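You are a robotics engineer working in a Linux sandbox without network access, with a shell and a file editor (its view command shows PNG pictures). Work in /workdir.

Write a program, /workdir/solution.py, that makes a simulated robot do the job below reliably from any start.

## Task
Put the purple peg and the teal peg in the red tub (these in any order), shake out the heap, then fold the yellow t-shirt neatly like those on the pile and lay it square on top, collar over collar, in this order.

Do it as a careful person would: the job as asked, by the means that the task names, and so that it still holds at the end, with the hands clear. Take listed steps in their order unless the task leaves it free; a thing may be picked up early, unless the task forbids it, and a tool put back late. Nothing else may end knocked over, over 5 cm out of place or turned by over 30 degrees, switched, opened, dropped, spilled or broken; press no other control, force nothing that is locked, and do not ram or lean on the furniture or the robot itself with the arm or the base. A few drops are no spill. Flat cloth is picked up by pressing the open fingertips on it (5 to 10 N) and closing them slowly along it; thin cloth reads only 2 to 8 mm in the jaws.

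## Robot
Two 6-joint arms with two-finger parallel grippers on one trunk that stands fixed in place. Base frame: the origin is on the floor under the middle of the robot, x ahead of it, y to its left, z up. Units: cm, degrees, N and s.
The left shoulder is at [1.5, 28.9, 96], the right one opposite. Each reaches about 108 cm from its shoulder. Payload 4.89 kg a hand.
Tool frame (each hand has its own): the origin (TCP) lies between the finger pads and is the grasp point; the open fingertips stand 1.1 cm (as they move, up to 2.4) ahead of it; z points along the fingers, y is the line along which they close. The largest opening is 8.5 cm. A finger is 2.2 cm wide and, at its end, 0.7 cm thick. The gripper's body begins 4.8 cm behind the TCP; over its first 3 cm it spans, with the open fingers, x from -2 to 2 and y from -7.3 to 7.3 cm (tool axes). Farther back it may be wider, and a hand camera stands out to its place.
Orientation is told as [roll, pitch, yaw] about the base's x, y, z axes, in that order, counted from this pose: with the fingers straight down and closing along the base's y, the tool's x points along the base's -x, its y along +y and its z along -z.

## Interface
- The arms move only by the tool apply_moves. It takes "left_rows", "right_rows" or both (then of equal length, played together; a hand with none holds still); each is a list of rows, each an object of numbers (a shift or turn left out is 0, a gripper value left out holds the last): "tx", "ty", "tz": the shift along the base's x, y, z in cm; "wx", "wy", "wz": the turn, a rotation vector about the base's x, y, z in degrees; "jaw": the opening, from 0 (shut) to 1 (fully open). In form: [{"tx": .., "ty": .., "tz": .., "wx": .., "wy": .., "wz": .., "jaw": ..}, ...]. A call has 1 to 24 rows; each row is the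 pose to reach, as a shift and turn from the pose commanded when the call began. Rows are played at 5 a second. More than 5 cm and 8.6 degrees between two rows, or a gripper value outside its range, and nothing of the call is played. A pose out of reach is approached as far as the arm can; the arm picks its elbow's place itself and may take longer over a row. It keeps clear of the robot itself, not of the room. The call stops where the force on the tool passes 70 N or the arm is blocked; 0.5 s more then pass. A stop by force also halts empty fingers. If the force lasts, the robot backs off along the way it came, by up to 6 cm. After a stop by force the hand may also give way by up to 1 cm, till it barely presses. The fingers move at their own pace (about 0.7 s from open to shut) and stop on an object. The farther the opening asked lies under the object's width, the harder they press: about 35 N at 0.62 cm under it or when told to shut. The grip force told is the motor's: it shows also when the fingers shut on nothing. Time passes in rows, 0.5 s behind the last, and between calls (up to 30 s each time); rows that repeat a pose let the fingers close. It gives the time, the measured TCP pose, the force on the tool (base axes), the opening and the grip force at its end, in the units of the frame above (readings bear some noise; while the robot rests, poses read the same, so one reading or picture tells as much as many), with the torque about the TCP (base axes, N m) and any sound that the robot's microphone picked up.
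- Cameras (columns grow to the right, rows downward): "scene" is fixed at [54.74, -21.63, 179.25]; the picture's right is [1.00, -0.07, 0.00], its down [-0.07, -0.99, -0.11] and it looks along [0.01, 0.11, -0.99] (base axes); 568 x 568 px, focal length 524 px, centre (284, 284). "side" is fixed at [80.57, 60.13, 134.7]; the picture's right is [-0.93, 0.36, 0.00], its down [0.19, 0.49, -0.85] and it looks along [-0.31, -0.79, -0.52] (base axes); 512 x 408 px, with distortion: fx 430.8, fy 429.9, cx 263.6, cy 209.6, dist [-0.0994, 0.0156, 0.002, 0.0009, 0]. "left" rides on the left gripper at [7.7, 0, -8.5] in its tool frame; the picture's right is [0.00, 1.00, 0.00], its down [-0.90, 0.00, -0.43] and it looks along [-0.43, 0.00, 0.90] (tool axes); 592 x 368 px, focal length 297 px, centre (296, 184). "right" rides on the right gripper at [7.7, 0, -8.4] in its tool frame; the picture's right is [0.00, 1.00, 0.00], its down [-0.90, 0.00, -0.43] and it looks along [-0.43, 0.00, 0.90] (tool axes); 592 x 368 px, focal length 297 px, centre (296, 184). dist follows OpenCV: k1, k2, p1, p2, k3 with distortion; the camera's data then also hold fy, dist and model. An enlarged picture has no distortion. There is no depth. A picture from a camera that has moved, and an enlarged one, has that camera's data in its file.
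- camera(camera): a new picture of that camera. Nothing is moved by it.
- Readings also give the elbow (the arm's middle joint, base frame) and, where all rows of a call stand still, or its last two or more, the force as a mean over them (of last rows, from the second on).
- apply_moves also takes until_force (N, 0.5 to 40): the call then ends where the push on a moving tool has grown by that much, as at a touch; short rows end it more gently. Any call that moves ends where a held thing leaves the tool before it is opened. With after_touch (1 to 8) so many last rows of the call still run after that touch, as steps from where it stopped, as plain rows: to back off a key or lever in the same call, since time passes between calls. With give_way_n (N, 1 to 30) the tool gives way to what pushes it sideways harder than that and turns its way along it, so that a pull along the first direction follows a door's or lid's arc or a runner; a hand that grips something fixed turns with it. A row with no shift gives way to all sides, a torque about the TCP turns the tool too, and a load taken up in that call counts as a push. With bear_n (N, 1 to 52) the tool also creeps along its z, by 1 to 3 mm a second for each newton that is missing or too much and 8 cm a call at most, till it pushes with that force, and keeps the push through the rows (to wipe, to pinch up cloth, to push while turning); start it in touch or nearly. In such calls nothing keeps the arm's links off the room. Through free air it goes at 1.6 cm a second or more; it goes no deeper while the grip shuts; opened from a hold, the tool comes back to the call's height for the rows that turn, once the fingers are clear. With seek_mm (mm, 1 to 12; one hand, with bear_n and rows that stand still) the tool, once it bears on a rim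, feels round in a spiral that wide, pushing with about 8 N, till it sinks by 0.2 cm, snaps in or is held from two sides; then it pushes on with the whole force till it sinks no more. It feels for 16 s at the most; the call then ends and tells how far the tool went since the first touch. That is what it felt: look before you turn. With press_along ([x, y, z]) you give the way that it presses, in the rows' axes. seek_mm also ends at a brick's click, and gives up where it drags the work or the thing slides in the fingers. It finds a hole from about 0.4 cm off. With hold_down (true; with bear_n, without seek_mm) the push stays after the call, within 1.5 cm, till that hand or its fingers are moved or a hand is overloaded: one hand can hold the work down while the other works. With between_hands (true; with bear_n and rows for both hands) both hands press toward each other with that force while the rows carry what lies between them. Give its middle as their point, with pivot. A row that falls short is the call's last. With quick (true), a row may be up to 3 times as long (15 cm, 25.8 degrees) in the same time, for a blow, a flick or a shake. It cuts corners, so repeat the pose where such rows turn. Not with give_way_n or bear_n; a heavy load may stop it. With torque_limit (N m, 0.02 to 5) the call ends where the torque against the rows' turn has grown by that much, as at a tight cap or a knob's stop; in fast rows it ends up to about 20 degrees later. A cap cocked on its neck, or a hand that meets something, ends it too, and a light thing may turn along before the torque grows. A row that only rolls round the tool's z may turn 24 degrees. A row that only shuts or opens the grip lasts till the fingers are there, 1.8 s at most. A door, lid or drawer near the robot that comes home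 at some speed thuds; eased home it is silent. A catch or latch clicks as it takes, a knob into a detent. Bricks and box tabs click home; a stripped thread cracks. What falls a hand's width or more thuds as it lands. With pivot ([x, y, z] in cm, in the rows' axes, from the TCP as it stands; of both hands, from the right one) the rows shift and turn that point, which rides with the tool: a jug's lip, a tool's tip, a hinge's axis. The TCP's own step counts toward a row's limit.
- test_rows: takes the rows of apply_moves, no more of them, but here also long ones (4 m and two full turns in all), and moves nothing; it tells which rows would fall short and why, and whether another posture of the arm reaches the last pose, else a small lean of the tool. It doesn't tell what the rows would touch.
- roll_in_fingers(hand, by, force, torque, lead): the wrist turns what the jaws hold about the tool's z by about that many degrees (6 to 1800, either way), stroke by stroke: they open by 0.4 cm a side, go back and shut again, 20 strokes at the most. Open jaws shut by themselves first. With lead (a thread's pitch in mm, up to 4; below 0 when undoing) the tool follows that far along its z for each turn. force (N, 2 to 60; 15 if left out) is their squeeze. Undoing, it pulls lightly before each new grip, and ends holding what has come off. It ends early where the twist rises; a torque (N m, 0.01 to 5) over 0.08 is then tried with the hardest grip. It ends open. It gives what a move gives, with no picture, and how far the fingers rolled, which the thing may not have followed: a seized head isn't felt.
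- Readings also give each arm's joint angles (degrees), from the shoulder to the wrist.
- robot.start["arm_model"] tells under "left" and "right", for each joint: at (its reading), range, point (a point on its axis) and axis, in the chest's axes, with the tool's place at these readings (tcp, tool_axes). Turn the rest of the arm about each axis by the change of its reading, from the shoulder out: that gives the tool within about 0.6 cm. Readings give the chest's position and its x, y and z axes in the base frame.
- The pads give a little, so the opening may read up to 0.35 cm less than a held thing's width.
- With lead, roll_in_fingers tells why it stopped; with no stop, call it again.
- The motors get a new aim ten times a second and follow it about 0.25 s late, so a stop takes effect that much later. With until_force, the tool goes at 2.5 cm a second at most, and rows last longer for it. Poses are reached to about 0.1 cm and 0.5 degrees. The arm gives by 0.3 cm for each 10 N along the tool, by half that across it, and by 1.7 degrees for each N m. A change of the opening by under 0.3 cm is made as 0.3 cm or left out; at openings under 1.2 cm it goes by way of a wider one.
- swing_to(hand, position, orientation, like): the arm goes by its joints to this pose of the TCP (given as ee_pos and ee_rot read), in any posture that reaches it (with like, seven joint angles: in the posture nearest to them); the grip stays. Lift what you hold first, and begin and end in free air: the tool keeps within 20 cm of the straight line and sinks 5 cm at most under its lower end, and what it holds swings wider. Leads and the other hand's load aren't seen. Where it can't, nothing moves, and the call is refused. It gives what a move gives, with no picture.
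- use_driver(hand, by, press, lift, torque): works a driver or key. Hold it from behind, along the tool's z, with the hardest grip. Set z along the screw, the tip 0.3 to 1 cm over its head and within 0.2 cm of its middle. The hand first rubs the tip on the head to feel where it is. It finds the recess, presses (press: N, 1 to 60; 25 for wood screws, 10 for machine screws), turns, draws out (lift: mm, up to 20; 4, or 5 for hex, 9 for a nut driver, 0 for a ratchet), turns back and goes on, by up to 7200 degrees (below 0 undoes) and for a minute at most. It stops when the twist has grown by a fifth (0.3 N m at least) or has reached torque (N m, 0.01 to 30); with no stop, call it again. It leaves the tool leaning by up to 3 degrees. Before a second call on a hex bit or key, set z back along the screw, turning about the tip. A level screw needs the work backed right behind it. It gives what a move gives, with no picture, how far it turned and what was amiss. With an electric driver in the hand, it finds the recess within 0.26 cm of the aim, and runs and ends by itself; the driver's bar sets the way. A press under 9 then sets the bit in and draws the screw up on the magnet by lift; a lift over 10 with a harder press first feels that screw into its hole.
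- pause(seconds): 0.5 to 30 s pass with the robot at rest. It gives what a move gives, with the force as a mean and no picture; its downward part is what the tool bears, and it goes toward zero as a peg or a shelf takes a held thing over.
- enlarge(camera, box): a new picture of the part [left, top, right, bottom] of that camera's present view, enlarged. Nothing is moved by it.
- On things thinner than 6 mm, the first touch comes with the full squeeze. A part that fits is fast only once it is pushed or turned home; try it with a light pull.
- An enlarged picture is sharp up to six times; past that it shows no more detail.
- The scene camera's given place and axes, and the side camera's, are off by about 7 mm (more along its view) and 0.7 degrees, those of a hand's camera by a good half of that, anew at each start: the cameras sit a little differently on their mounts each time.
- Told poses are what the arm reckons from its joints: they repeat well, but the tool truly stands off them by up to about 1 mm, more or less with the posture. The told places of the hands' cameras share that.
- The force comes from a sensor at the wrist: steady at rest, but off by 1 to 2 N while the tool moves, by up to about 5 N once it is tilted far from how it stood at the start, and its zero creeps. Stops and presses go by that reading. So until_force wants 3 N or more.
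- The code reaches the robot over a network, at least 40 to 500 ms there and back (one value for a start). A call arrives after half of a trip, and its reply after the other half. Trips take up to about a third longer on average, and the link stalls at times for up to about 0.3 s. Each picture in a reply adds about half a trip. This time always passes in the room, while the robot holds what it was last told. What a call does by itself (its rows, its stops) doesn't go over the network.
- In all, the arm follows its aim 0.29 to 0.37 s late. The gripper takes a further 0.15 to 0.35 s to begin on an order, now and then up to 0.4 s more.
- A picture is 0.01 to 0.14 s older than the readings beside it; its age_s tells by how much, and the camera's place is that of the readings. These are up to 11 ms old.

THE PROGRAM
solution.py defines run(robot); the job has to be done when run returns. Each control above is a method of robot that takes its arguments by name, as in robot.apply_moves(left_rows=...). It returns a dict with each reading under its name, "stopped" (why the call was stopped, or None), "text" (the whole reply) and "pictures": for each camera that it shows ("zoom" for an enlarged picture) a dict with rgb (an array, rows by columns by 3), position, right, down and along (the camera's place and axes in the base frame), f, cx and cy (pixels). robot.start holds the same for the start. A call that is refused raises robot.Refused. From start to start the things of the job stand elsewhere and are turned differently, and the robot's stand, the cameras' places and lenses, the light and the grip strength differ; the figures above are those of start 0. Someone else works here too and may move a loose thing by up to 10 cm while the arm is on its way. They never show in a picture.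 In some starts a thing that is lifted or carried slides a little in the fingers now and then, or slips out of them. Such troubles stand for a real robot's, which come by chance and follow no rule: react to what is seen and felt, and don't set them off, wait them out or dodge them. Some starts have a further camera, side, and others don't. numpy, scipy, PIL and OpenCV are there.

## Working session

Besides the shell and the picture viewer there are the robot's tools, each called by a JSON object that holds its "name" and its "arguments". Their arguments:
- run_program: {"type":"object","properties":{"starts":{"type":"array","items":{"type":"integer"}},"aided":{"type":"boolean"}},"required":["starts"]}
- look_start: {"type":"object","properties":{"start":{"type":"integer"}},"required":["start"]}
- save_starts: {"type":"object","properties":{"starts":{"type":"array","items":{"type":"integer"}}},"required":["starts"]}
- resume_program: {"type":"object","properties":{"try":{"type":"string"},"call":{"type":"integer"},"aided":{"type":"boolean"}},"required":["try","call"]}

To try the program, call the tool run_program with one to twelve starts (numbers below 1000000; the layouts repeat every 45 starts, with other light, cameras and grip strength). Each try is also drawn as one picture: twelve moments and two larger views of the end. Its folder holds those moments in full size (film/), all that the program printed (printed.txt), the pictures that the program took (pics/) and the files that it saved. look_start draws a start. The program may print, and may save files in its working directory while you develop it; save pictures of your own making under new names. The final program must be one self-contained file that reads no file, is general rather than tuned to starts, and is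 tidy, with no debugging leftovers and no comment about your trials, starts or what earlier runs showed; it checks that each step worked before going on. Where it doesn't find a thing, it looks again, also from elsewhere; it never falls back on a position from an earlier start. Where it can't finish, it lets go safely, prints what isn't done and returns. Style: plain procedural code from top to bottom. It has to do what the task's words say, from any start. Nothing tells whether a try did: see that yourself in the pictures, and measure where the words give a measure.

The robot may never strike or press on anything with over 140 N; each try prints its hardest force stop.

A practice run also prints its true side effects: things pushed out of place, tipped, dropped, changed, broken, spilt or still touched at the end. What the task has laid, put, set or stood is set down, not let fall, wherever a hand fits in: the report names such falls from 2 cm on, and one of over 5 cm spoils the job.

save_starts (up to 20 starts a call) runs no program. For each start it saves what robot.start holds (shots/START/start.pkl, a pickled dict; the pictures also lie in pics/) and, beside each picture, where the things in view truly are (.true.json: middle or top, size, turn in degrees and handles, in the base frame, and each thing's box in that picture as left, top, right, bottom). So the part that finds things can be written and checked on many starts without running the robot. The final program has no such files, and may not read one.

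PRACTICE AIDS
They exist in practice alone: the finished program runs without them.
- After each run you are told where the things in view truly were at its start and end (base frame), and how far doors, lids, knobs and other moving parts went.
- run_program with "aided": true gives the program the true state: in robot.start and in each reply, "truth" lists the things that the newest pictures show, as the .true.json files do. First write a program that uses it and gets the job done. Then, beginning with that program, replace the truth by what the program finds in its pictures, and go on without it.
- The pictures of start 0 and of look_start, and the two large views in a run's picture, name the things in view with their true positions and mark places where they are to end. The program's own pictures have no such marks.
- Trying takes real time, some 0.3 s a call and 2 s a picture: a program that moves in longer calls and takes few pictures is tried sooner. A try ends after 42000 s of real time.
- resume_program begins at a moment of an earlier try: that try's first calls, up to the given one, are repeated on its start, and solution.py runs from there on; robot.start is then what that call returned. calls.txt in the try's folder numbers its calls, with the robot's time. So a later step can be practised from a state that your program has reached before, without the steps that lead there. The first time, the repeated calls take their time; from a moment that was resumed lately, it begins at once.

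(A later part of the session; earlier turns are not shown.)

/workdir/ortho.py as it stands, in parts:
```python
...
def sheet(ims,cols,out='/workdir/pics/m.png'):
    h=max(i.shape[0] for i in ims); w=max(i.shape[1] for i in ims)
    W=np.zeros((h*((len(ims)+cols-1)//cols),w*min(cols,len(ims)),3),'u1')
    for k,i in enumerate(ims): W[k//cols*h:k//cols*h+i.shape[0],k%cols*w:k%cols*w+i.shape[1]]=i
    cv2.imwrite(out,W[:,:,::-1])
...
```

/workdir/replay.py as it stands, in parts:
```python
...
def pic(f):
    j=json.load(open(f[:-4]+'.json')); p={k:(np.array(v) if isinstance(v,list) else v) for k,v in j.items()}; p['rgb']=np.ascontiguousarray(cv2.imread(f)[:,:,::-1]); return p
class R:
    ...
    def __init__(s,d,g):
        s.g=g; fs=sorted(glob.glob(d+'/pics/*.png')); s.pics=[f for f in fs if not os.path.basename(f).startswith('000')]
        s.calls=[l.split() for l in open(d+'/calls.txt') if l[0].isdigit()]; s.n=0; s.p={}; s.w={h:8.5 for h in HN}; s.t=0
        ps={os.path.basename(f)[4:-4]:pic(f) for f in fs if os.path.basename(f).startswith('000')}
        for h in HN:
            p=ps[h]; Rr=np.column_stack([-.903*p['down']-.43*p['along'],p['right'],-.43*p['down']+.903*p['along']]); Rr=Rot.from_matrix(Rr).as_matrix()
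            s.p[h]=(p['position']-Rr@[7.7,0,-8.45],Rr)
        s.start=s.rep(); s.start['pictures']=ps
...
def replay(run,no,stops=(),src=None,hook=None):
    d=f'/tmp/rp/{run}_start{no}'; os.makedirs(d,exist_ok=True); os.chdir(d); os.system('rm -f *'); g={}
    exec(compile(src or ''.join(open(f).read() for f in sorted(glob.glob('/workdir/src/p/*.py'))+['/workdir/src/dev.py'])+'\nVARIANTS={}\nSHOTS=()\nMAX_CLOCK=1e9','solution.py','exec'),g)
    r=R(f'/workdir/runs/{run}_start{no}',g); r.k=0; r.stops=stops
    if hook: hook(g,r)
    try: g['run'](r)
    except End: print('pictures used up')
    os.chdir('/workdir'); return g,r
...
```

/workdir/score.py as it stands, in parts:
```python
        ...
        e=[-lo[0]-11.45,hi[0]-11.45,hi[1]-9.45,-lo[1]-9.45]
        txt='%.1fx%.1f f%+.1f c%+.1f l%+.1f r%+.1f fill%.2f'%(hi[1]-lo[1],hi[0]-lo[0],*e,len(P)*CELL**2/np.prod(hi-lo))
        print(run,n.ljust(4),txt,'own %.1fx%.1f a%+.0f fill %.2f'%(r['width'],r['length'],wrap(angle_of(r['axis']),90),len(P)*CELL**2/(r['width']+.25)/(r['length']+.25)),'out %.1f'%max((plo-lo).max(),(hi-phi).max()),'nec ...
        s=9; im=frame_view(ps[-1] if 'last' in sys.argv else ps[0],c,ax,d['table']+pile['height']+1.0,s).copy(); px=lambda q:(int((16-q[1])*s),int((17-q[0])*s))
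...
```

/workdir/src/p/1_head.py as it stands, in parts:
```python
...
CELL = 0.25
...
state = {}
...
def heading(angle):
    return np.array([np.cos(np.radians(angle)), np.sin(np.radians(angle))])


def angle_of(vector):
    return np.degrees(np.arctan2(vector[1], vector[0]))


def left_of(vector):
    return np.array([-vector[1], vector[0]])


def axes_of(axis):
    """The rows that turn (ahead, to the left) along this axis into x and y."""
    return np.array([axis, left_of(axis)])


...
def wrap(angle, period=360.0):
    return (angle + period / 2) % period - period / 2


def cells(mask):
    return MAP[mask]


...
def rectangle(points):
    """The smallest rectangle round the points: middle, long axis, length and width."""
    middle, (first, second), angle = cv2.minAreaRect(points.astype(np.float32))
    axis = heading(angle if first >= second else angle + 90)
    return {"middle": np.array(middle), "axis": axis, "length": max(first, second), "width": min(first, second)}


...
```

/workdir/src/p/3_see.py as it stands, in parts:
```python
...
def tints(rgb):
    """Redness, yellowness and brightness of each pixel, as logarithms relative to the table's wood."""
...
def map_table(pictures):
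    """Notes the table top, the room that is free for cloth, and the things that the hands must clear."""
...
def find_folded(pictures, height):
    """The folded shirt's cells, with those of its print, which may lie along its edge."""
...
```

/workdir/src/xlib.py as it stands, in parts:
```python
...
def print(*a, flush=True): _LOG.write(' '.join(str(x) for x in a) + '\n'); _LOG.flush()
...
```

```bash
cd /workdir && python3 replay.py 023 36; grep -v "   call" /tmp/rp/023_start36/log.txt | cut -c1-230 | sed -n 1,62p; ls runs/023_start36/pics | grep png | head -16 | tr '\n' ' '
python3 - <<'EOF'
import glob,cv2,sys
sys.path.insert(0,'/workdir')
from ortho import sheet
fs=[f for f in sorted(glob.glob('/workdir/runs/023_start36/pics/*.png')) if '000_' not in f][2:11]
ims=[]
for f in fs:
    im=cv2.imread(f)[:,:,::-1].copy(); cv2.putText(im,f.split('/')[-1],(5,15),0,.5,(255,0,255)); ims.append(im)
sheet(ims,3)
EOF
```

```text
Not done: put the pegs in the tub, shake out the heap, fold the t-shirt, lay it square on the pile (list index out of range).
variant {}
  . brief<travel n7  clk 2.2 real 0 | [ 46.  16. 128. -15.   5.  -2.] F[0 0 0] w8.50 | [ 46. -24. 128.  15.   5.   2.] F[0 0 0] w8.50  
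   camera 002_left.png call 2 was 2 off 0.1 skipped 0
   camera 003_right.png call 3 was 3 off 0.1 skipped 0
table by sight 74.45
  . brief<travel n13  clk 6.6 real 1 | [ 52.   36.  112.4   0.    0.   -0. ] F[0 0 0] w8.50 | [ 63.5 -12.5  78.4   0.    0.   -0. ] F[0 0 0] w0.40  
  . brief<feel n5 {until_force:4} clk 9.4 real 1 | [ 52.   36.  112.4   0.    0.   -0. ] F[0 0 0] w8.50 | [ 63.5 -12.5  74.    0.    0.   -0. ] F[0 0 0] w0.40 touch 
  . brief<feel n1  clk 10.4 real 1 | [ 52.   36.  112.4   0.    0.   -0. ] F[0 0 0] w8.50 | [ 63.5 -12.5  78.4   0.    0.   -0. ] F[0 0 0] w0.40  
table by touch 74 [ 63.5 -12.5]
  . brief<travel n9  clk 13.2 real 2 | [ 52.  36. 112.   0.   0.  -0.] F[0 0 0] w8.50 | [ 68.3 -25.2  83.  -26.6   0.   -0. ] F[0 0 0] w5.50  
   camera 010_right.png call 8 was 8 off 0.1 skipped 0
purple {middle:[ 69.8 -27.1] axis:<153.4> length:8.944 width:1.677}
  . brief<put_peg_in_tub n2  clk 15.2 real 2 | [ 52.  36. 112.   0.   0.  -0.] F[0 0 0] w8.50 | [ 69.8 -27.1  76.8 -26.6   0.   -0. ] F[0 0 0] w5.50  
  . brief<put_peg_in_tub n3 {until_force:8} clk 15.3 real 2 | [ 52.  36. 112.   0.   0.  -0.] F[0 0 0] w8.50 | [ 69.8 -27.1  74.3 -26.6   0.   -0. ] F[0 0 0] w5.50  
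  . brief<put_peg_in_tub n1  clk 16.6 real 2 | [ 52.  36. 112.   0.   0.  -0.] F[0 0 0] w8.50 | [ 69.8 -27.1  74.3 -26.6   0.   -0. ] F[0 0 0] w1.64  
  . brief<put_peg_in_tub n2  clk 18.4 real 2 | [ 52.  36. 112.   0.   0.  -0.] F[0 0 0] w8.50 | [ 69.8 -27.1  82.3 -26.6   0.   -0. ] F[0 0 0] w1.64  
  . brief<travel n11  clk 20 real 2 | [ 52.  36. 112.   0.   0.  -0.] F[0 0 0] w8.50 | [ 45.4  -0.   93.  -32.7   0.   -0. ] F[0 0 0] w1.64  
   camera 012_right.png call 14 was 10 off 38.1 skipped 0
  . brief<travel n4  clk 16.6 real 2 | [ 52.  36. 112.   0.   0.  -0.] F[0 0 0] w8.50 | [ 37.4  -0.  106.    0.    0.   -0. ] F[0 0 0] w1.64  
   camera 020_right.png call 12 was 16 off 16.4 skipped 0
MISHAP a thing is no longer where it was seen
  . brief<let_go n2  clk 26.2 real 2 | [ 52.  36. 112.   0.   0.  -0.] F[0 0 0] w8.50 | [ 37.4  -0.  106.    0.    0.   -0. ] F[0 0 0] w1.64  
  . brief<let_go n20  clk 26.3 real 2 | [ 52.  36. 112.   0.   0.  -0.] F[0 0 0] w8.50 | [70.2 -5.  84.   0.   0.  -0. ] F[0 0 0] w1.64  
  . brief<let_go n8 {until_force:5} clk 28.3 real 2 | [ 52.  36. 112.   0.   0.  -0.] F[0 0 0] w8.50 | [70.2 -5.  76.   0.   0.  -0. ] F[0 0 0] w1.64  
  . brief<let_go n1  clk 28.4 real 2 | [ 52.  36. 112.   0.   0.  -0.] F[0 0 0] w8.50 | [70.2 -5.  76.   0.   0.  -0. ] F[0 0 0] w4.00  
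  . brief<let_go n3  clk 30.1 real 2 | [ 52.  36. 112.   0.   0.  -0.] F[0 0 0] w8.50 | [70.2 -5.  89.   0.   0.  -0. ] F[0 0 0] w4.00  
  . brief<travel n10  clk 32.4 real 2 | [ 47.9  -7.  116.4 -33.    7.5  -4.9] F[0 0 0] w8.50 | [ 47.9 -23.3 116.4  33.    7.5   4.9] F[0 0 0] w8.50  
   camera 053_left.png call 23 was 18 off 0.2 skipped 5
   camera 022_right.png call 19 was 20 off 31.5 skipped 0
  . brief<travel n6  clk 30.1 real 3 | [ 61.8  12.1 116.4 -33.    7.5  -4.9] F[0 0 0] w8.50 | [ 61.8  -4.1 116.4  33.    7.5   4.9] F[0 0 0] w8.50  
   camera 056_left.png call 22 was 26 off 0.1 skipped 5
   camera 024_right.png call 27 was 32 off 28.7 skipped 0
  . brief<travel n4  clk 52 real 3 | [ 46.8  12.1 116.4 -33.    7.5  -4.9] F[0 0 0] w8.50 | [ 46.8  -4.1 116.4  33.    7.5   4.9] F[0 0 0] w8.50  
   camera 060_left.png call 34 was 34 off 0.1 skipped 5
   camera 032_right.png call 35 was 41 off 61.8 skipped 0
  . brief<travel n4  clk 68.9 real 3 | [ 61.8  12.1 116.4 -33.    7.5  -4.9] F[0 0 0] w8.50 | [ 61.8  -4.1 116.4  33.    7.5   4.9] F[0 0 0] w8.50  
   camera 063_left.png call 43 was 42 off 21.8 skipped 5
   camera 040_right.png call 43 was 44 off 29.8 skipped 0
  . brief<travel n4  clk 72.4 real 3 | [ 46.8  12.1 116.4 -33.    7.5  -4.9] F[0 0 0] w8.50 | [ 46.8  -4.1 116.4  33.    7.5   4.9] F[0 0 0] w8.50  
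   camera 067_left.png call 46 was 45 off 26.6 skipped 5
   camera 043_right.png call 46 was 47 off 15.9 skipped 0
pegs [True False]
  . brief<travel n10  clk 75.3 real 4 | [ 52.  36. 112.   0.   0.  -0.] F[0 0 0] w8.50 | [ 67.1  -4.3  83.  -18.4   0.   -0. ] F[0 0 0] w5.50  
   camera 054_right.png call 49 was 48 off 46 skipped 0
  . brief<travel n7  clk 78.4 real 4 | [ 52.  36. 112.   0.   0.  -0.] F[0 0 0] w8.50 | [ 59.1  -4.3 106.    0.    0.   -0. ] F[0 0 0] w5.50  
   camera 057_right.png call 50 was 50 off 10.7 skipped 0
MISHAP a thing is no longer where it was seen
  . brief<let_go n1  clk 78.6 real 4 | [ 52.  36. 112.   0.   0.  -0.] F[0 0 0] w8.50 | [ 59.1  -4.3 106.    0.    0.   -0. ] F[0 0 0] w5.50  
  . brief<travel n8  clk 82.5 real 4 | [ 39.6   6.5 116.4 -33.    7.5  -4.9] F[0 0 0] w8.50 | [ 39.6  -9.8 116.4  33.    7.5   4.9] F[0 0 0] w8.50  
   camera 076_left.png call 53 was 51 off 0.3 skipped 5
   camera 061_right.png call 52 was 53 off 9.1 skipped 0
  . brief<travel n6  clk 82.8 real 4 | [ 61.8  12.1 116.4 -33.    7.5  -4.9] F[0 0 0] w8.50 | [ 61.8  -4.1 116.4  33.    7.5   4.9] F[0 0 0] w8.50  
   camera 080_left.png call 55 was 54 off 0.2 skipped 5
   camera 064_right.png call 55 was 56 off 21.9 skipped 0
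  . brief<travel n4  clk 89.1 real 4 | [ 46.8  12.1 116.4 -33.    7.5  -4.9] F[0 0 0] w8.50 | [ 46.8  -4.1 116.4  33.    7.5   4.9] F[0 0 0] w8.50  
   camera 083_left.png call 58 was 58 off 0.2 skipped 5
   camera 068_right.png call 59 was 61 off 23.5 skipped 0
  . brief<travel n6  clk 94 real 5 | [ 61.8  -9.9 116.4 -33.    7.5  -4.9] F[0 0 0] w8.50 | [ 61.8 -26.1 116.4  33.    7.5   4.9] F[0 0 0] w8.50  
   camera 087_left.png call 63 was 62 off 0.3 skipped 5
   camera 070_right.png call 63 was 64 off 43.9 skipped 0
  . brief<travel n10  clk 97.4 real 5 | [ 61.8  34.1 116.4 -33.    7.5  -4.9] F[0 0 0] w8.50 | [ 59.4  16.3 116.9  33.   10.1   6.5] F[0 0 0] w8.50  
   camera 090_left.png call 66 was 65 off 0.1 skipped 5
000_left.png 000_right.png 000_scene.png 000_side.png 002_left.png 003_right.png 010_right.png 012_right.png 020_right.png 022_right.png 024_right.png 032_right.png 040_right.png 043_right.png 053_left.png 054_right.png 
```

View /workdir/pics/m.png

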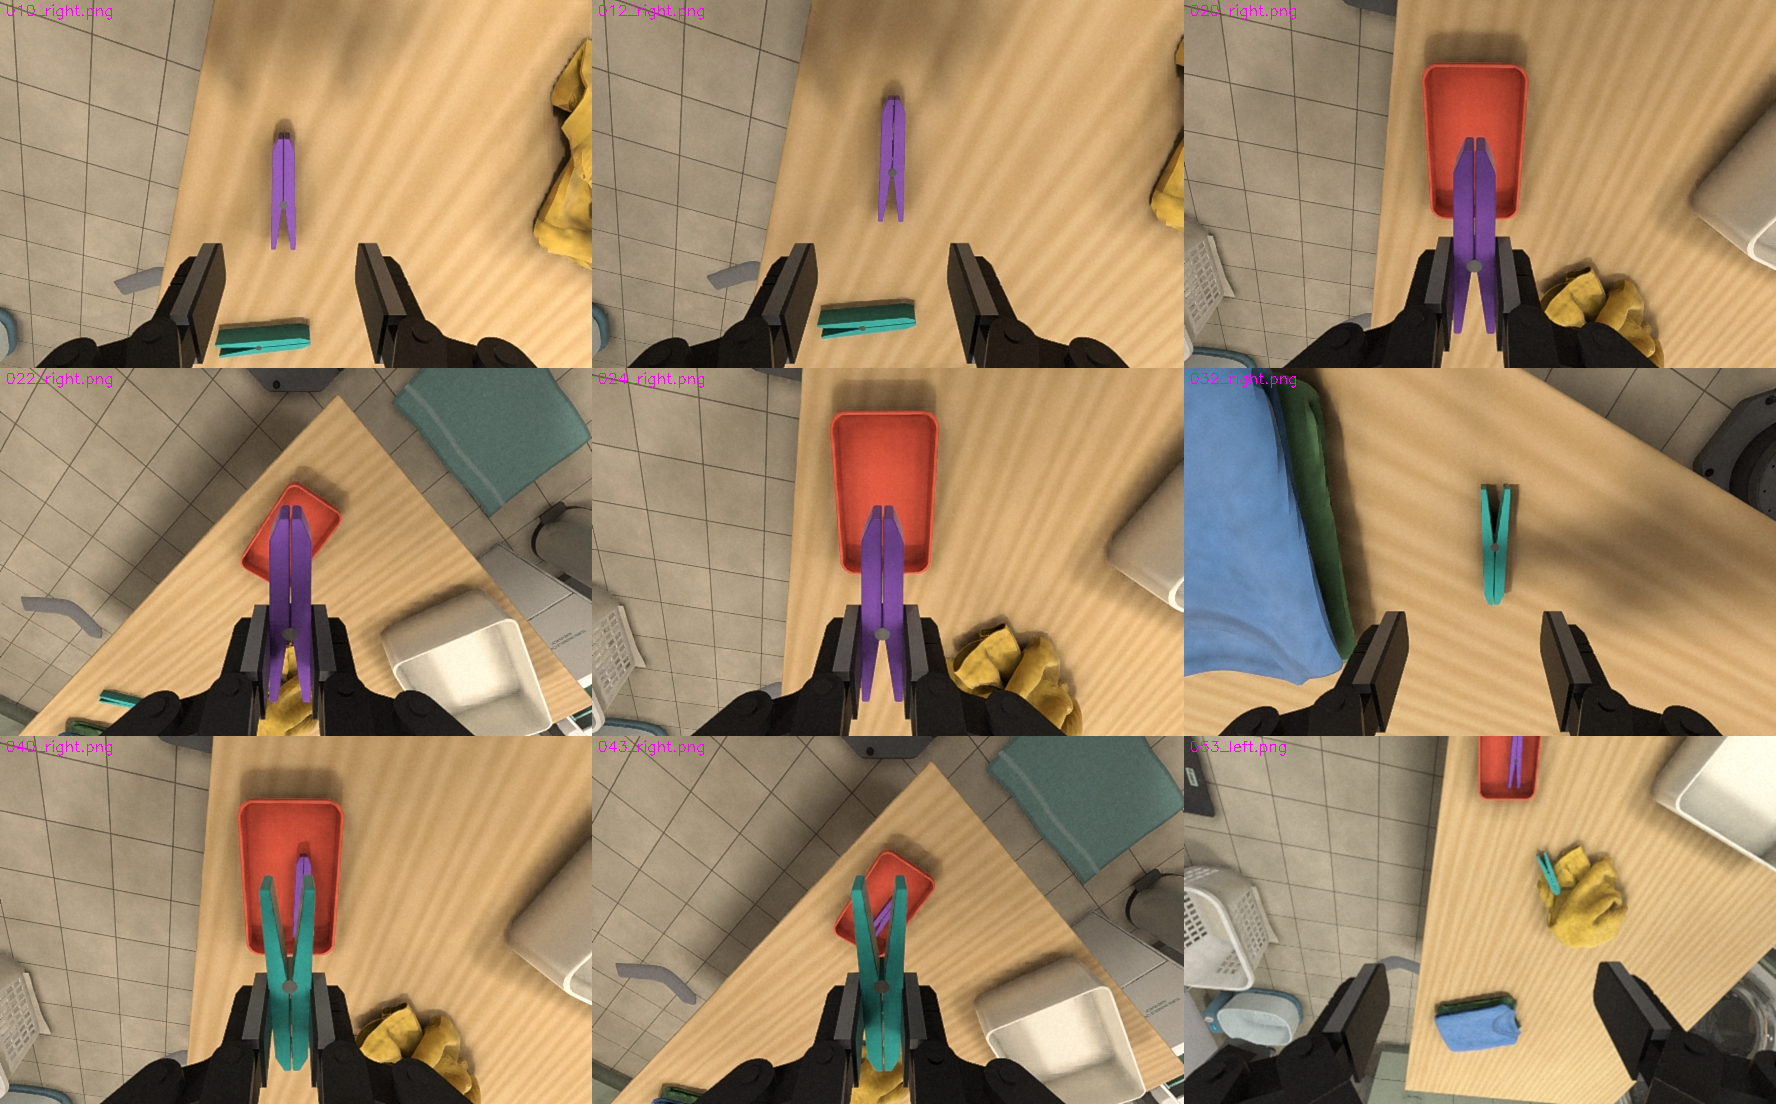

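```bash
cd /workdir && cat > true023.txt <<'EOF'
618 108.0 -42.9 -66 108.4 -42.0 -68 116.7 -36.8 113.3 -35.8 113.6 -43.4 116.6 -48.7 112.4 -42.8
596 109.9 -31.9 -54 110.8 -31.4 -57 114.9 -22.6 111.5 -21.7 114.3 -26.5 107.5 -26.3 113.4 -30.8
35 105.3 -40.8 -54 106.2 -40.4 -56 115.0 -34.4 111.8 -31.6 113.1 -37.1 113.7 -39.9 109.0 -39.8
37 107.0 -42.5 -56 107.9 -42.0 -58 116.7 -35.8 112.5 -33.5 114.4 -41.3 111.1 -40.5 107.5 -36.4
39 99.4 -42.1 -61 100.0 -41.4 -63 108.5 -38.7 107.9 -34.7 108.2 -39.2 103.2 -47.0 100.2 -45.5
40 103.3 -48.0 -39 103.5 -46.5 -41 111.3 -39.5 104.8 -40.9 107.3 -43.2 101.2 -44.5 106.7 -48.3
41 101.7 -44.2 -60 102.3 -43.5 -63 109.2 -35.6 110.4 -35.7 109.8 -43.6 102.4 -37.9 105.1 -46.1
42 96.4 -49.0 -40 96.7 -47.6 -43 102.0 -40.0 101.3 -40.3 101.2 -45.3 96.0 -43.4 102.4 -49.9
43 93.6 -50.1 -55 94.5 -49.6 -58 102.6 -42.9 100.0 -42.6 101.8 -48.3 96.1 -45.5 100.4 -52.5
44 106.8 -55.3 -48 107.6 -54.5 -51 114.6 -47.9 109.5 -46.1 112.7 -50.8 106.8 -52.8 106.5 -51.9
EOF
cat > score2.py <<'EOF'
"""score2.py RUN: the laid shirt of a final-build run in the frame of the true pile (from trueRUN.txt)"""
import sys,glob,numpy as np,cv2
from replay import pic
from ortho import sheet
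exec(''.join(l for f in sorted(glob.glob('/workdir/src/p/*.py')) for l in open(f) if not l.rstrip().endswith('#dev')))
def frame_view(p,c,ax,z,s=11,hw=16,hl=17):
    v,u=np.indices((2*hl*s,2*hw*s)); W=c+((hl-v/s)[...,None]*ax+(hw-u/s)[...,None]*left_of(ax))
    r=np.dstack([W,np.full(u.shape,z)])-p['position']; d=r@p['along']
    return cv2.remap(p['rgb'],(p['cx']+p['f']*(r@p['right'])/d).astype('f4'),(p['cy']+p['f']*(r@p['down'])/d).astype('f4'),cv2.INTER_CUBIC)
def ld(f):
    p=pic(f); p['tint']=tints(p['rgb']); rows,columns=np.indices(p['rgb'].shape[:2]); p['tint'][((rows-p['cy'])/p['f']>0.13)&(abs(columns-p['cx'])/p['f']>3.25/10.8)]=np.nan; return p
run=sys.argv[1]; ims=[]
for l in open(f'/workdir/true{run}.txt'):
    n,*v=l.split(); v=np.array(v,float)
    if len(sys.argv)>2 and n not in sys.argv[2].split(','): continue
    fs=[f for f in sorted(glob.glob(f'/workdir/runs/{run}_start{n}/pics/*.png')) if '000_' not in f]
    state['table']=74; map_table([ld(f) for f in fs[:2]]); ps=[ld(f) for f in fs[-2:]]
    c,ax=v[:2],heading(v[2]+90); m=find_folded(ps,5.2); P=(cells(m)-c)@axes_of(ax).T
    lo,hi=P.min(0)-.12,P.max(0)+.12; plo,phi=np.percentile(P,2,0),np.percentile(P,98,0); r=rectangle(P); nk=axes_of(ax)@(v[6:8]-c)
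    e=[-lo[0]-11.45,hi[0]-11.45,hi[1]-9.45,-lo[1]-9.45]
    txt='%.1fx%.1f f%+.1f c%+.1f l%+.1f r%+.1f fill%.2f'%(hi[1]-lo[1],hi[0]-lo[0],*e,len(P)*CELL**2/np.prod(hi-lo))
    print(n.ljust(4),txt,'own %.1fx%.1f a%+.0f fill %.2f'%(r['width'],r['length'],wrap(angle_of(r['axis']),90),len(P)*CELL**2/(r['width']+.25)/(r['length']+.25)),'out %.1f'%max((plo-lo).max(),(hi-phi).max()),'neck',nk.round(1),'blue-green',(axes_of(ax)@(c-v[3:5])).round(1),v[2]-v[5])
    s=10
    for p in ps:
        im=frame_view(p,c,ax,79.2,s).copy(); px=lambda q:(int((16-q[1])*s),int((17-q[0])*s))
        cv2.rectangle(im,px((11.45,9.45)),px((-11.45,-9.45)),(0,0,0),1)
        for q in v[6:].reshape(-1,2): cv2.circle(im,px(axes_of(ax)@(q-c)),2,(255,0,255),1)
        cv2.putText(im,run+'/'+n,(3,12),0,.42,(200,0,200)); cv2.putText(im,txt,(1,im.shape[0]-4),0,.37,(0,0,0)); ims.append(im)
sheet(ims,6)
EOF
python3 score2.py 023
```

```text
618  21.6x24.3 f+1.6 c-0.3 l+1.8 r+0.9 fill0.76 own 21.4x23.9 a-5 fill 0.76 out 1.9 neck [10.4  2. ] blue-green [-0.7 -0.7] 2.0
596  19.2x22.2 f+1.0 c-1.7 l+3.7 r-3.5 fill0.84 own 18.8x22.0 a+2 fill 0.85 out 1.4 neck [9.5 4.6] blue-green [-1.   0.1] 3.0
35   17.2x21.9 f-0.9 c-0.1 l-1.0 r-0.7 fill0.85 own 17.0x21.5 a-1 fill 0.85 out 1.2 neck [11.6 -0.5] blue-green [-1.   0.2] 2.0
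37   19.4x23.3 f-0.3 c+0.7 l+0.7 r-0.1 fill0.81 own 19.3x22.3 a-4 fill 0.83 out 1.5 neck [11.8  0.1] blue-green [-1.   0.1] 2.0
39   18.2x22.5 f-0.2 c-0.2 l-1.0 r+0.2 fill0.89 own 17.9x22.1 a-1 fill 0.90 out 1.3 neck [ 9.6 -1.4] blue-green [-0.9 -0.3] 2.0
40   19.5x23.8 f+0.7 c+0.2 l+0.2 r+0.4 fill0.86 own 18.7x23.4 a+2 fill 0.89 out 1.3 neck [11.6 -0.9] blue-green [-1.3 -0.8] 2.0
41   21.2x22.5 f-0.7 c+0.3 l+1.5 r+0.8 fill0.80 own 21.0x22.0 a-3 fill 0.80 out 1.6 neck [10.8  3.7] blue-green [-0.9 -0.3] 3.0
42   19.2x21.5 f-0.9 c-0.5 l+0.7 r-0.4 fill0.82 own 18.9x21.2 a-1 fill 0.82 out 1.2 neck [10.5  1.5] blue-green [-1.3 -0.7] 3.0
43   19.6x23.2 f-0.2 c+0.5 l+0.2 r+0.5 fill0.81 own 19.4x23.0 a+2 fill 0.81 out 1.4 neck [11.5  0.7] blue-green [-1.   0.1] 3.0
44   18.9x22.4 f-0.0 c-0.5 l+0.6 r-0.5 fill0.84 own 18.9x21.8 a-2 fill 0.84 out 1.5 neck [10.7  0.3] blue-green [-1.1 -0.1] 3.0
```

View /workdir/pics/m.png

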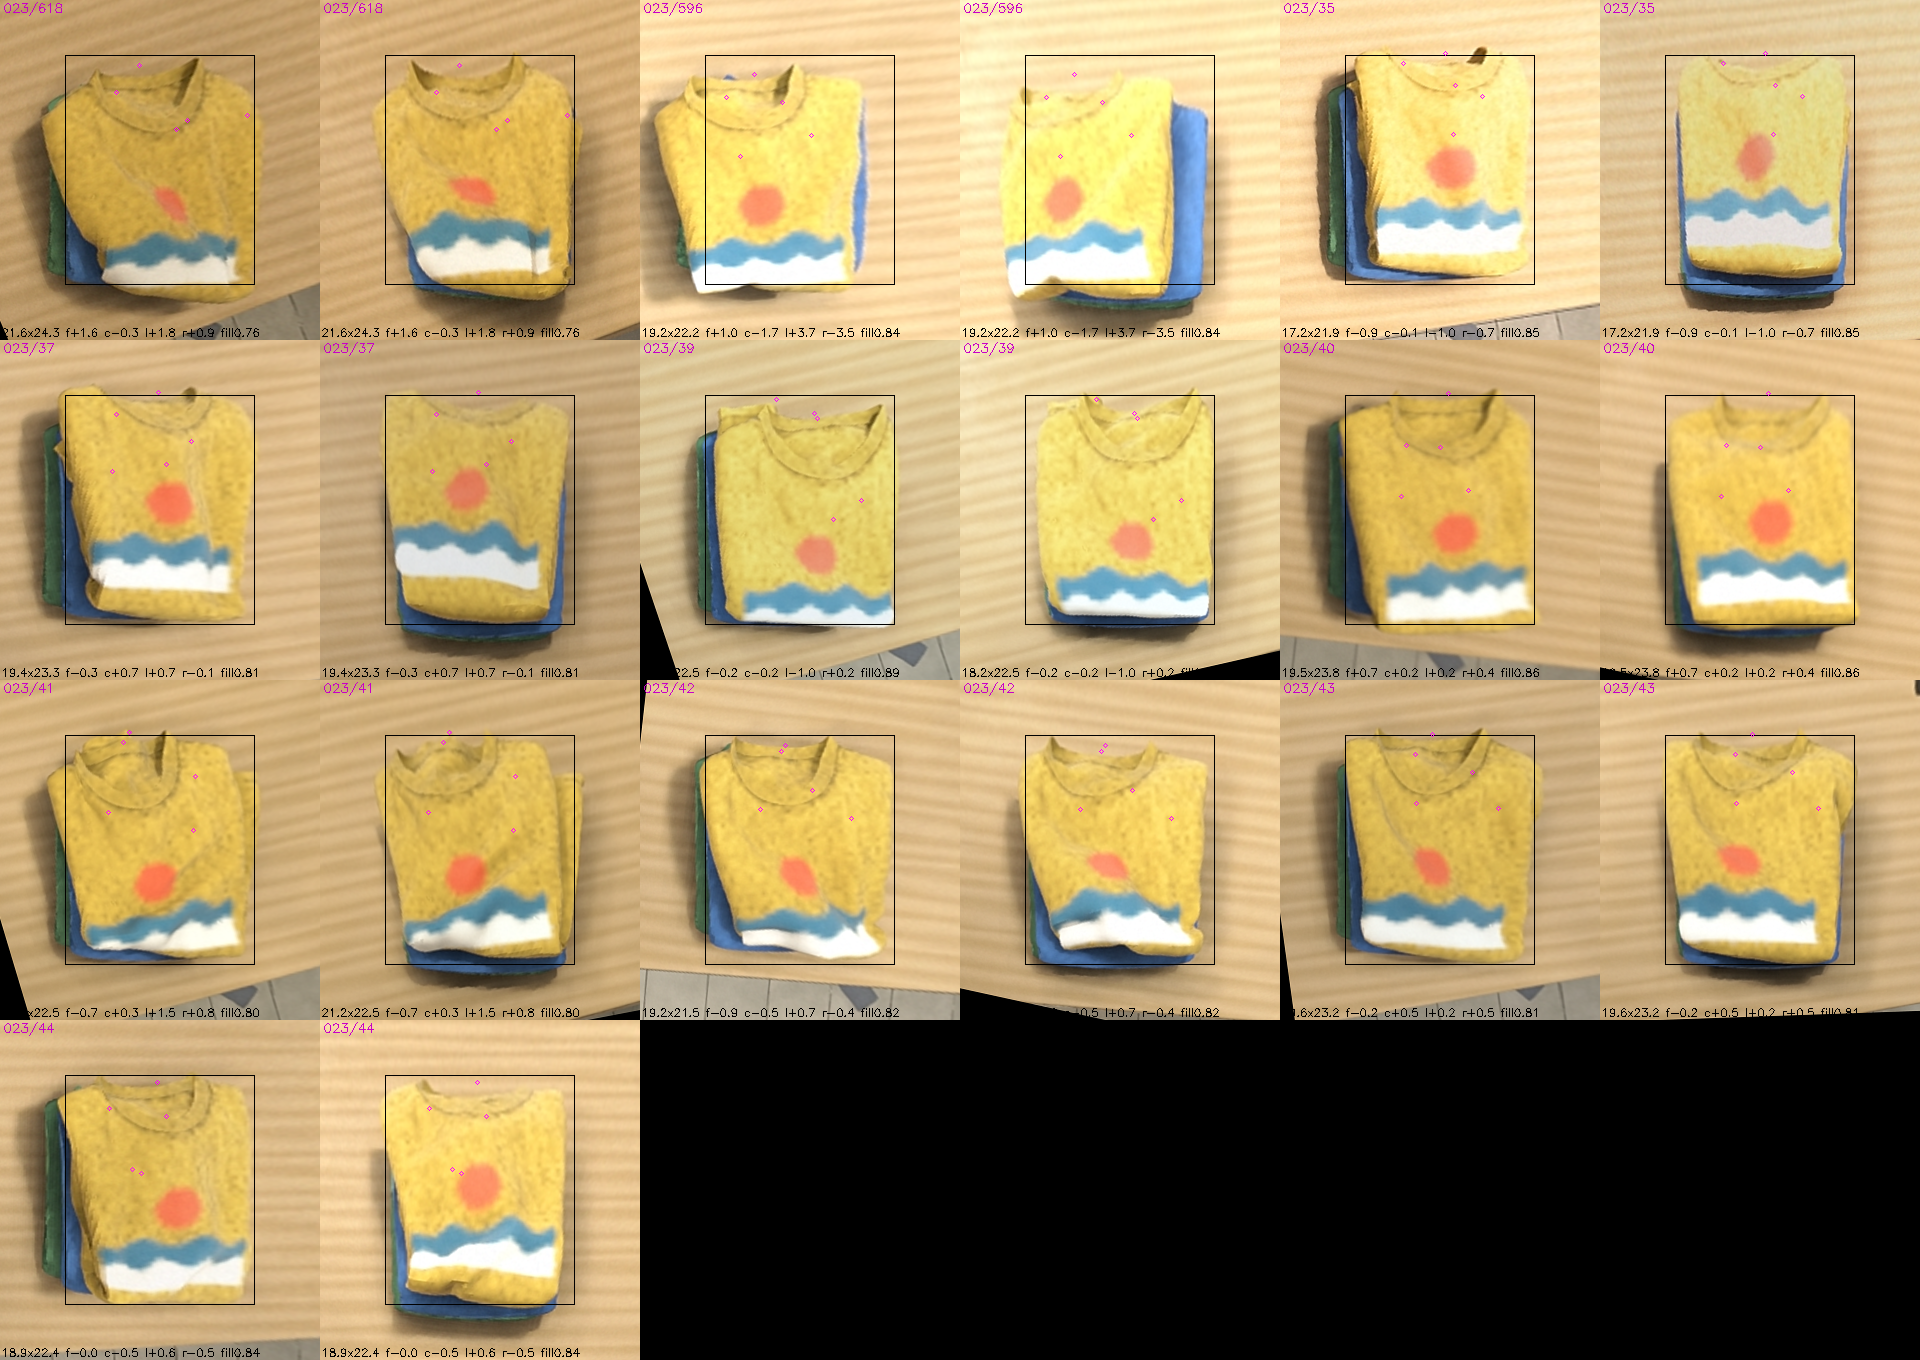

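```bash
cd /workdir && nproc; for s in 618 596 35 37 39 40 41 42 43 44; do (python3 replay.py 023 $s > /tmp/rp_$s.txt 2>&1 &) ; done; sleep 100; for s in 618 596 35 37 39 40 41 42 43 44; do echo "=== $s $(cat /tmp/rp_$s.txt | tail -1)"; grep "camera" /tmp/rp/023_start$s/log.txt | awk '{printf "%s/%s:%s ", $4,$6,$8}'; echo; done
```

```text
2
=== 618 Not done: shake out the heap, fold the t-shirt, lay it square on the pile (list index out of range).
2/2:0.1 3/3:0.1 8/8:0.1 9/9:0.2 11/11:0.2 17/20:42.5 26/21:23.9 23/23:47 26/29:0.1 30/35:47.6 37/45:16.4 46/46:16.4 48/48:3.4 50/54:30.4 56/60:42.4 66/61:31 63/63:53.8 70/64:11.1 65/66:58.8 68/68:0.1 69/73:10 75/74:29.1 76/76:55.1 81/77:0.1 78/88:6.4 90/89:0.2 90/101:3.1 112/102:0.1 103/110:7.4 113/111:5.3 112/119:16 130/120:8.2 121/129:37.3 141/130:4.4 131/139:54 141/141:18.4 142/143:9.1 155/144:8.8 145/152:37.3 164/157:28 158/159:53.2 1553,/camera: 45,/camera: in/if:f=s.pics.pop(k); 
=== 596 Not done: lay it square on the pile (an edge of the shirt lies 3.7 cm off the pile's).
2/2:0.1 3/3:0.1 8/8:0.2 14/14:0.2 20/20:0.3 26/26:0.1 32/32:0.1 33/33:0.2 35/35:0.2 37/37:0.2 39/39:0.2 41/41:0.2 46/46:0.2 47/47:0.1 49/49:0.2 50/50:0.2 61/61:0.1 62/62:0.1 74/74:0.1 75/75:0.1 83/83:0.1 84/84:0.2 92/92:0.1 93/93:0.1 102/102:0.3 103/103:0.3 112/112:0.1 114/114:0.2 116/116:0.2 117/117:0.2 125/125:0.3 130/130:0.2 132/132:0.2 140/140:0.2 142/142:0.1 
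=== 35 Not done: shake out the heap, fold the t-shirt, lay it square on the pile (list index out of range).
2/2:0.1 3/3:0.1 8/8:0.2 14/14:0.1 20/20:0.2 26/30:42.3 36/31:0.2 32/33:40.7 35/39:24 40/45:33.3 46/46:0.2 47/48:23.9 50/49:34.2 51/51:32.8 54/53:18.9 54/58:74.8 60/59:7 60/61:9.8 63/62:17.1 63/73:19 75/74:16.2 75/86:10.3 88/87:10.7 88/95:12.1 96/96:14.2 97/104:13.3 106/105:30.4 106/114:24.2 116/115:5 116/124:16.4 126/126:3.6 128/128:1.6 133/129:36.4 130/137:12.1 1553,/camera: 45,/camera: in/if:f=s.pics.pop(k); 
=== 37 
2/2:0.1 3/3:0.1 8/8:0.1 14/14:0.2 20/20:0.3 26/26:0.2 32/32:0.1 33/33:0.2 35/35:0.1 36/36:0.2 38/38:0.2 40/40:0.2 45/45:0.1 46/46:0.1 48/48:0.1 49/49:0.1 60/60:0 61/61:0.1 73/73:0.1 74/74:0.3 82/82:0.2 83/83:0.2 91/91:0.1 92/92:0.2 101/101:0.2 102/102:0.3 111/111:0.2 113/113:0.2 115/115:0.1 116/116:0.2 124/124:0.8 129/129:0.2 131/131:0.2 
=== 39 Not done: shake out the heap, fold the t-shirt, lay it square on the pile (the pile is not in view).
2/2:0.1 3/3:0.1 8/8:0.3 14/17:41.1 23/18:22.4 20/20:47.6 23/26:0.2 27/32:48 34/38:18.8 39/44:34 46/45:43.2 47/47:40.6 49/48:61.8 51/50:18.7 51/52:59.6 54/57:10.2 58/58:11.7 59/60:7.4 61/61:9.5 63/72:15.9 73/73:18 75/85:7.6 86/86:9.7 88/94:16 95/95:17.4 97/103:14.1 104/104:11.5 106/112:14.6 113/113:14.3 115/122:10.2 124/124:1.3 126/126:36.1 128/127:24.8 
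=== 40 
2/2:0.1 3/3:0 8/8:0.2 14/14:0.3 20/20:0.2 26/26:0.2 32/32:0.1 33/33:0.2 35/35:0.2 36/36:0.2 38/38:0.3 40/40:0.2 42/42:0.2 44/44:0.2 49/49:0.1 50/50:0.2 52/52:0.2 53/53:0.3 64/64:0.2 65/65:0.2 77/77:0.2 78/78:0.3 86/86:0.2 87/87:0.2 95/95:0.2 96/96:0.2 105/105:0.6 106/106:0.5 115/115:0.3 117/117:0.4 119/119:0.1 120/120:0.2 128/128:0.5 133/133:0.4 135/135:0.5 
=== 41 
2/2:0.1 3/3:0 8/8:0.1 14/14:0.1 20/20:0.1 26/26:0.1 32/32:0.2 33/33:0.1 35/35:0.1 36/36:0.2 38/38:0.1 40/40:0.1 45/45:0.2 46/46:0.2 48/48:0.2 49/49:0.1 60/60:0.1 61/61:0.3 73/73:0.2 74/74:0.2 82/82:0.2 83/83:0.2 91/91:0.2 92/92:0.2 100/100:0.2 101/101:0.3 110/110:0.2 112/112:2.9 114/114:0.2 115/115:0.2 123/123:0.3 128/128:0.1 130/130:2.8 138/138:0.2 140/140:2.8 
=== 42 
2/2:0 3/3:0.1 8/8:0.2 14/14:0.2 20/20:0.2 26/26:0.1 32/32:0.1 33/33:0.2 35/35:0.2 37/37:0.2 39/39:0.1 41/41:0.2 46/46:0.1 47/47:0.2 49/49:0.1 50/50:0.2 61/61:0.1 62/62:0.3 74/74:0.2 75/75:0.2 83/83:0.2 84/84:0.2 92/92:0.2 93/93:0.2 101/101:0.2 102/102:0.2 111/111:0.3 113/113:0.3 115/115:1.3 116/116:1.4 123/123:0.2 128/128:0.2 130/130:0.2 
=== 43 Not done: shake out the heap, fold the t-shirt, lay it square on the pile (list index out of range).
2/2:0.1 3/3:0.1 8/8:0.1 14/14:0.1 20/20:0 26/29:42 35/30:0.3 31/32:55.2 34/38:17.1 39/44:33.3 45/45:12.7 46/47:17.1 49/49:22.3 51/51:26.4 54/53:14.6 54/58:50 60/59:8.3 60/61:53.7 63/62:19.9 63/73:9.8 75/74:9.1 75/86:9.3 87/87:11.5 88/95:10.7 97/96:31.4 98/104:45.2 106/105:32.9 107/113:41.6 118/114:29.5 115/123:46.8 125/125:8.5 126/127:51.9 138/128:32.3 129/136:9.5 1553,/camera: 45,/camera: in/if:f=s.pics.pop(k); 
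=== 44 
2/2:0.1 3/3:0.1 8/8:0.1 14/14:0.1 20/20:0.1 26/26:0.1 32/32:0.1 33/33:0.1 35/35:0 36/36:0.1 38/38:0.1 40/40:0 45/45:0.1 46/46:0.1 48/48:0 49/49:0.1 60/60:0.1 61/61:0.1 73/73:0.2 74/74:0.2 82/82:0.2 83/83:0.1 91/91:0.2 92/92:0.1 101/101:0.1 102/102:0.1 111/111:0.1 113/113:0.1 115/115:0.1 116/116:0.2 124/124:0.2 129/129:0.2 131/131:0.1 139/139:0.3 141/141:0.2 
```

```bash
cd /workdir && python3 - <<'EOF'
import glob,cv2,sys
sys.path.insert(0,'/workdir')
from ortho import sheet
ims=[]
for n in (618,35,39,43):
    fs=[f for f in sorted(glob.glob(f'/workdir/runs/023_start{n}/pics/*.png')) if '000_' not in f][2:14]
    for f in fs:
        im=cv2.resize(cv2.imread(f)[:,:,::-1],None,fx=.53,fy=.53,interpolation=cv2.INTER_AREA).copy(); cv2.putText(im,str(n)+' '+f.split('/')[-1],(5,15),0,.5,(255,0,255)); ims.append(im)
sheet(ims,6)
EOF
for s in 618 35 39 43; do echo == $s; head -62 runs/023_start$s/calls.txt | awk '{printf "%s:%s%s ", $1,$2,substr($4,1,1)}'; echo; done
```

```text
== 618
1:2.5a 2:2.5c 3:2.6c 4:6.9a 5:9.5a 6:10.4a 7:13.6a 8:13.7c 9:13.8c 10:17.0a 11:17.2c 12:18.5a 13:20.2a 14:22.4a 15:23.5a 16:26.8a 17:28.3a 18:29.6a 19:32.5a 20:32.6c 21:32.7c 22:36.1a 23:36.1c 24:37.3a 25:39.1a 26:41.0a 27:42.1a 28:44.7a 29:44.8c 30:46.4a 31:48.6a 32:49.9a 33:51.7a 34:55.0a 35:55.1c 36:56.3a 37:58.0a 38:59.8a 39:60.9a 40:63.6a 41:70.5a 42:72.0a 43:73.3a 44:76.2a 45:76.3c 46:76.4c 47:79.6a 48:79.7c 49:80.9a 50:82.6a 51:84.4a 52:85.5a 53:88.3a 54:88.3c 55:89.9a 56:92.2a 57:93.5a 58:95.2a 59:98.8a 60:98.9c 61:99.0c 62:101.0a 
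== 35
1:2.5a 2:2.9c 3:3.6c 4:8.0a 5:11.4a 6:12.9a 7:17.2a 8:17.6c 9:19.4a 10:21.4a 11:23.6a 12:25.1a 13:30.0a 14:30.5c 15:32.6a 16:35.1a 17:36.8a 18:38.8a 19:42.7a 20:43.1c 21:44.9a 22:46.9a 23:48.9a 24:50.4a 25:53.5a 26:60.8a 27:62.6a 28:64.3a 29:67.9a 30:68.4c 31:69.1c 32:72.8a 33:73.3c 34:75.0a 35:77.1a 36:79.1a 37:80.6a 38:84.7a 39:85.1c 40:87.2a 41:90.0a 42:91.7a 43:93.7a 44:97.3a 45:97.8c 46:98.5c 47:101.2a 48:101.6c 49:102.3c 50:105.8a 51:106.3c 52:109.8a 53:110.3c 54:113.3a 55:117.5a 56:119.1a 57:123.8a 58:124.3c 59:125.0c 60:127.9a 61:128.4c 62:129.1c 
== 39
1:2.0a 2:2.1c 3:2.2c 4:6.3a 5:8.6a 6:9.6a 7:13.3a 8:13.3c 9:14.6a 10:16.4a 11:18.6a 12:19.7a 13:23.0a 14:24.4a 15:25.7a 16:28.9a 17:29.0c 18:29.1c 19:32.7a 20:32.8c 21:34.0a 22:35.8a 23:37.6a 24:38.7a 25:41.5a 26:41.6c 27:43.3a 28:45.5a 29:46.9a 30:48.7a 31:52.0a 32:52.1c 33:53.4a 34:55.2a 35:56.9a 36:58.1a 37:61.5a 38:61.6c 39:63.2a 40:65.5a 41:66.8a 42:68.6a 43:71.7a 44:71.8c 45:72.0c 46:74.2a 47:74.3c 48:74.4c 49:77.1a 50:77.2c 51:80.3a 52:80.4c 53:82.8a 54:86.6a 55:87.8a 56:91.7a 57:91.8c 58:92.0c 59:93.5a 60:93.6c 61:93.7c 62:98.2a 
== 43
1:2.3a 2:2.4c 3:2.6c 4:6.4a 5:9.1a 6:10.1a 7:13.9a 8:14.0c 9:15.2a 10:16.9a 11:18.6a 12:19.8a 13:23.7a 14:23.9c 15:25.5a 16:27.8a 17:29.1a 18:30.8a 19:34.3a 20:34.4c 21:35.9a 22:37.6a 23:39.3a 24:40.5a 25:43.8a 26:45.1a 27:46.4a 28:50.7a 29:50.8c 30:50.9c 31:55.8a 32:56.0c 33:57.2a 34:58.9a 35:60.8a 36:62.0a 37:65.7a 38:65.8c 39:67.5a 40:69.7a 41:71.0a 42:72.7a 43:75.5a 44:75.5c 45:75.7c 46:79.0a 47:79.2c 48:82.1a 49:82.2c 50:85.3a 51:85.4c 52:88.4a 53:88.5c 54:91.2a 55:95.2a 56:96.3a 57:100.2a 58:100.3c 59:100.4c 60:102.8a 61:102.9c 62:103.1c 
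```

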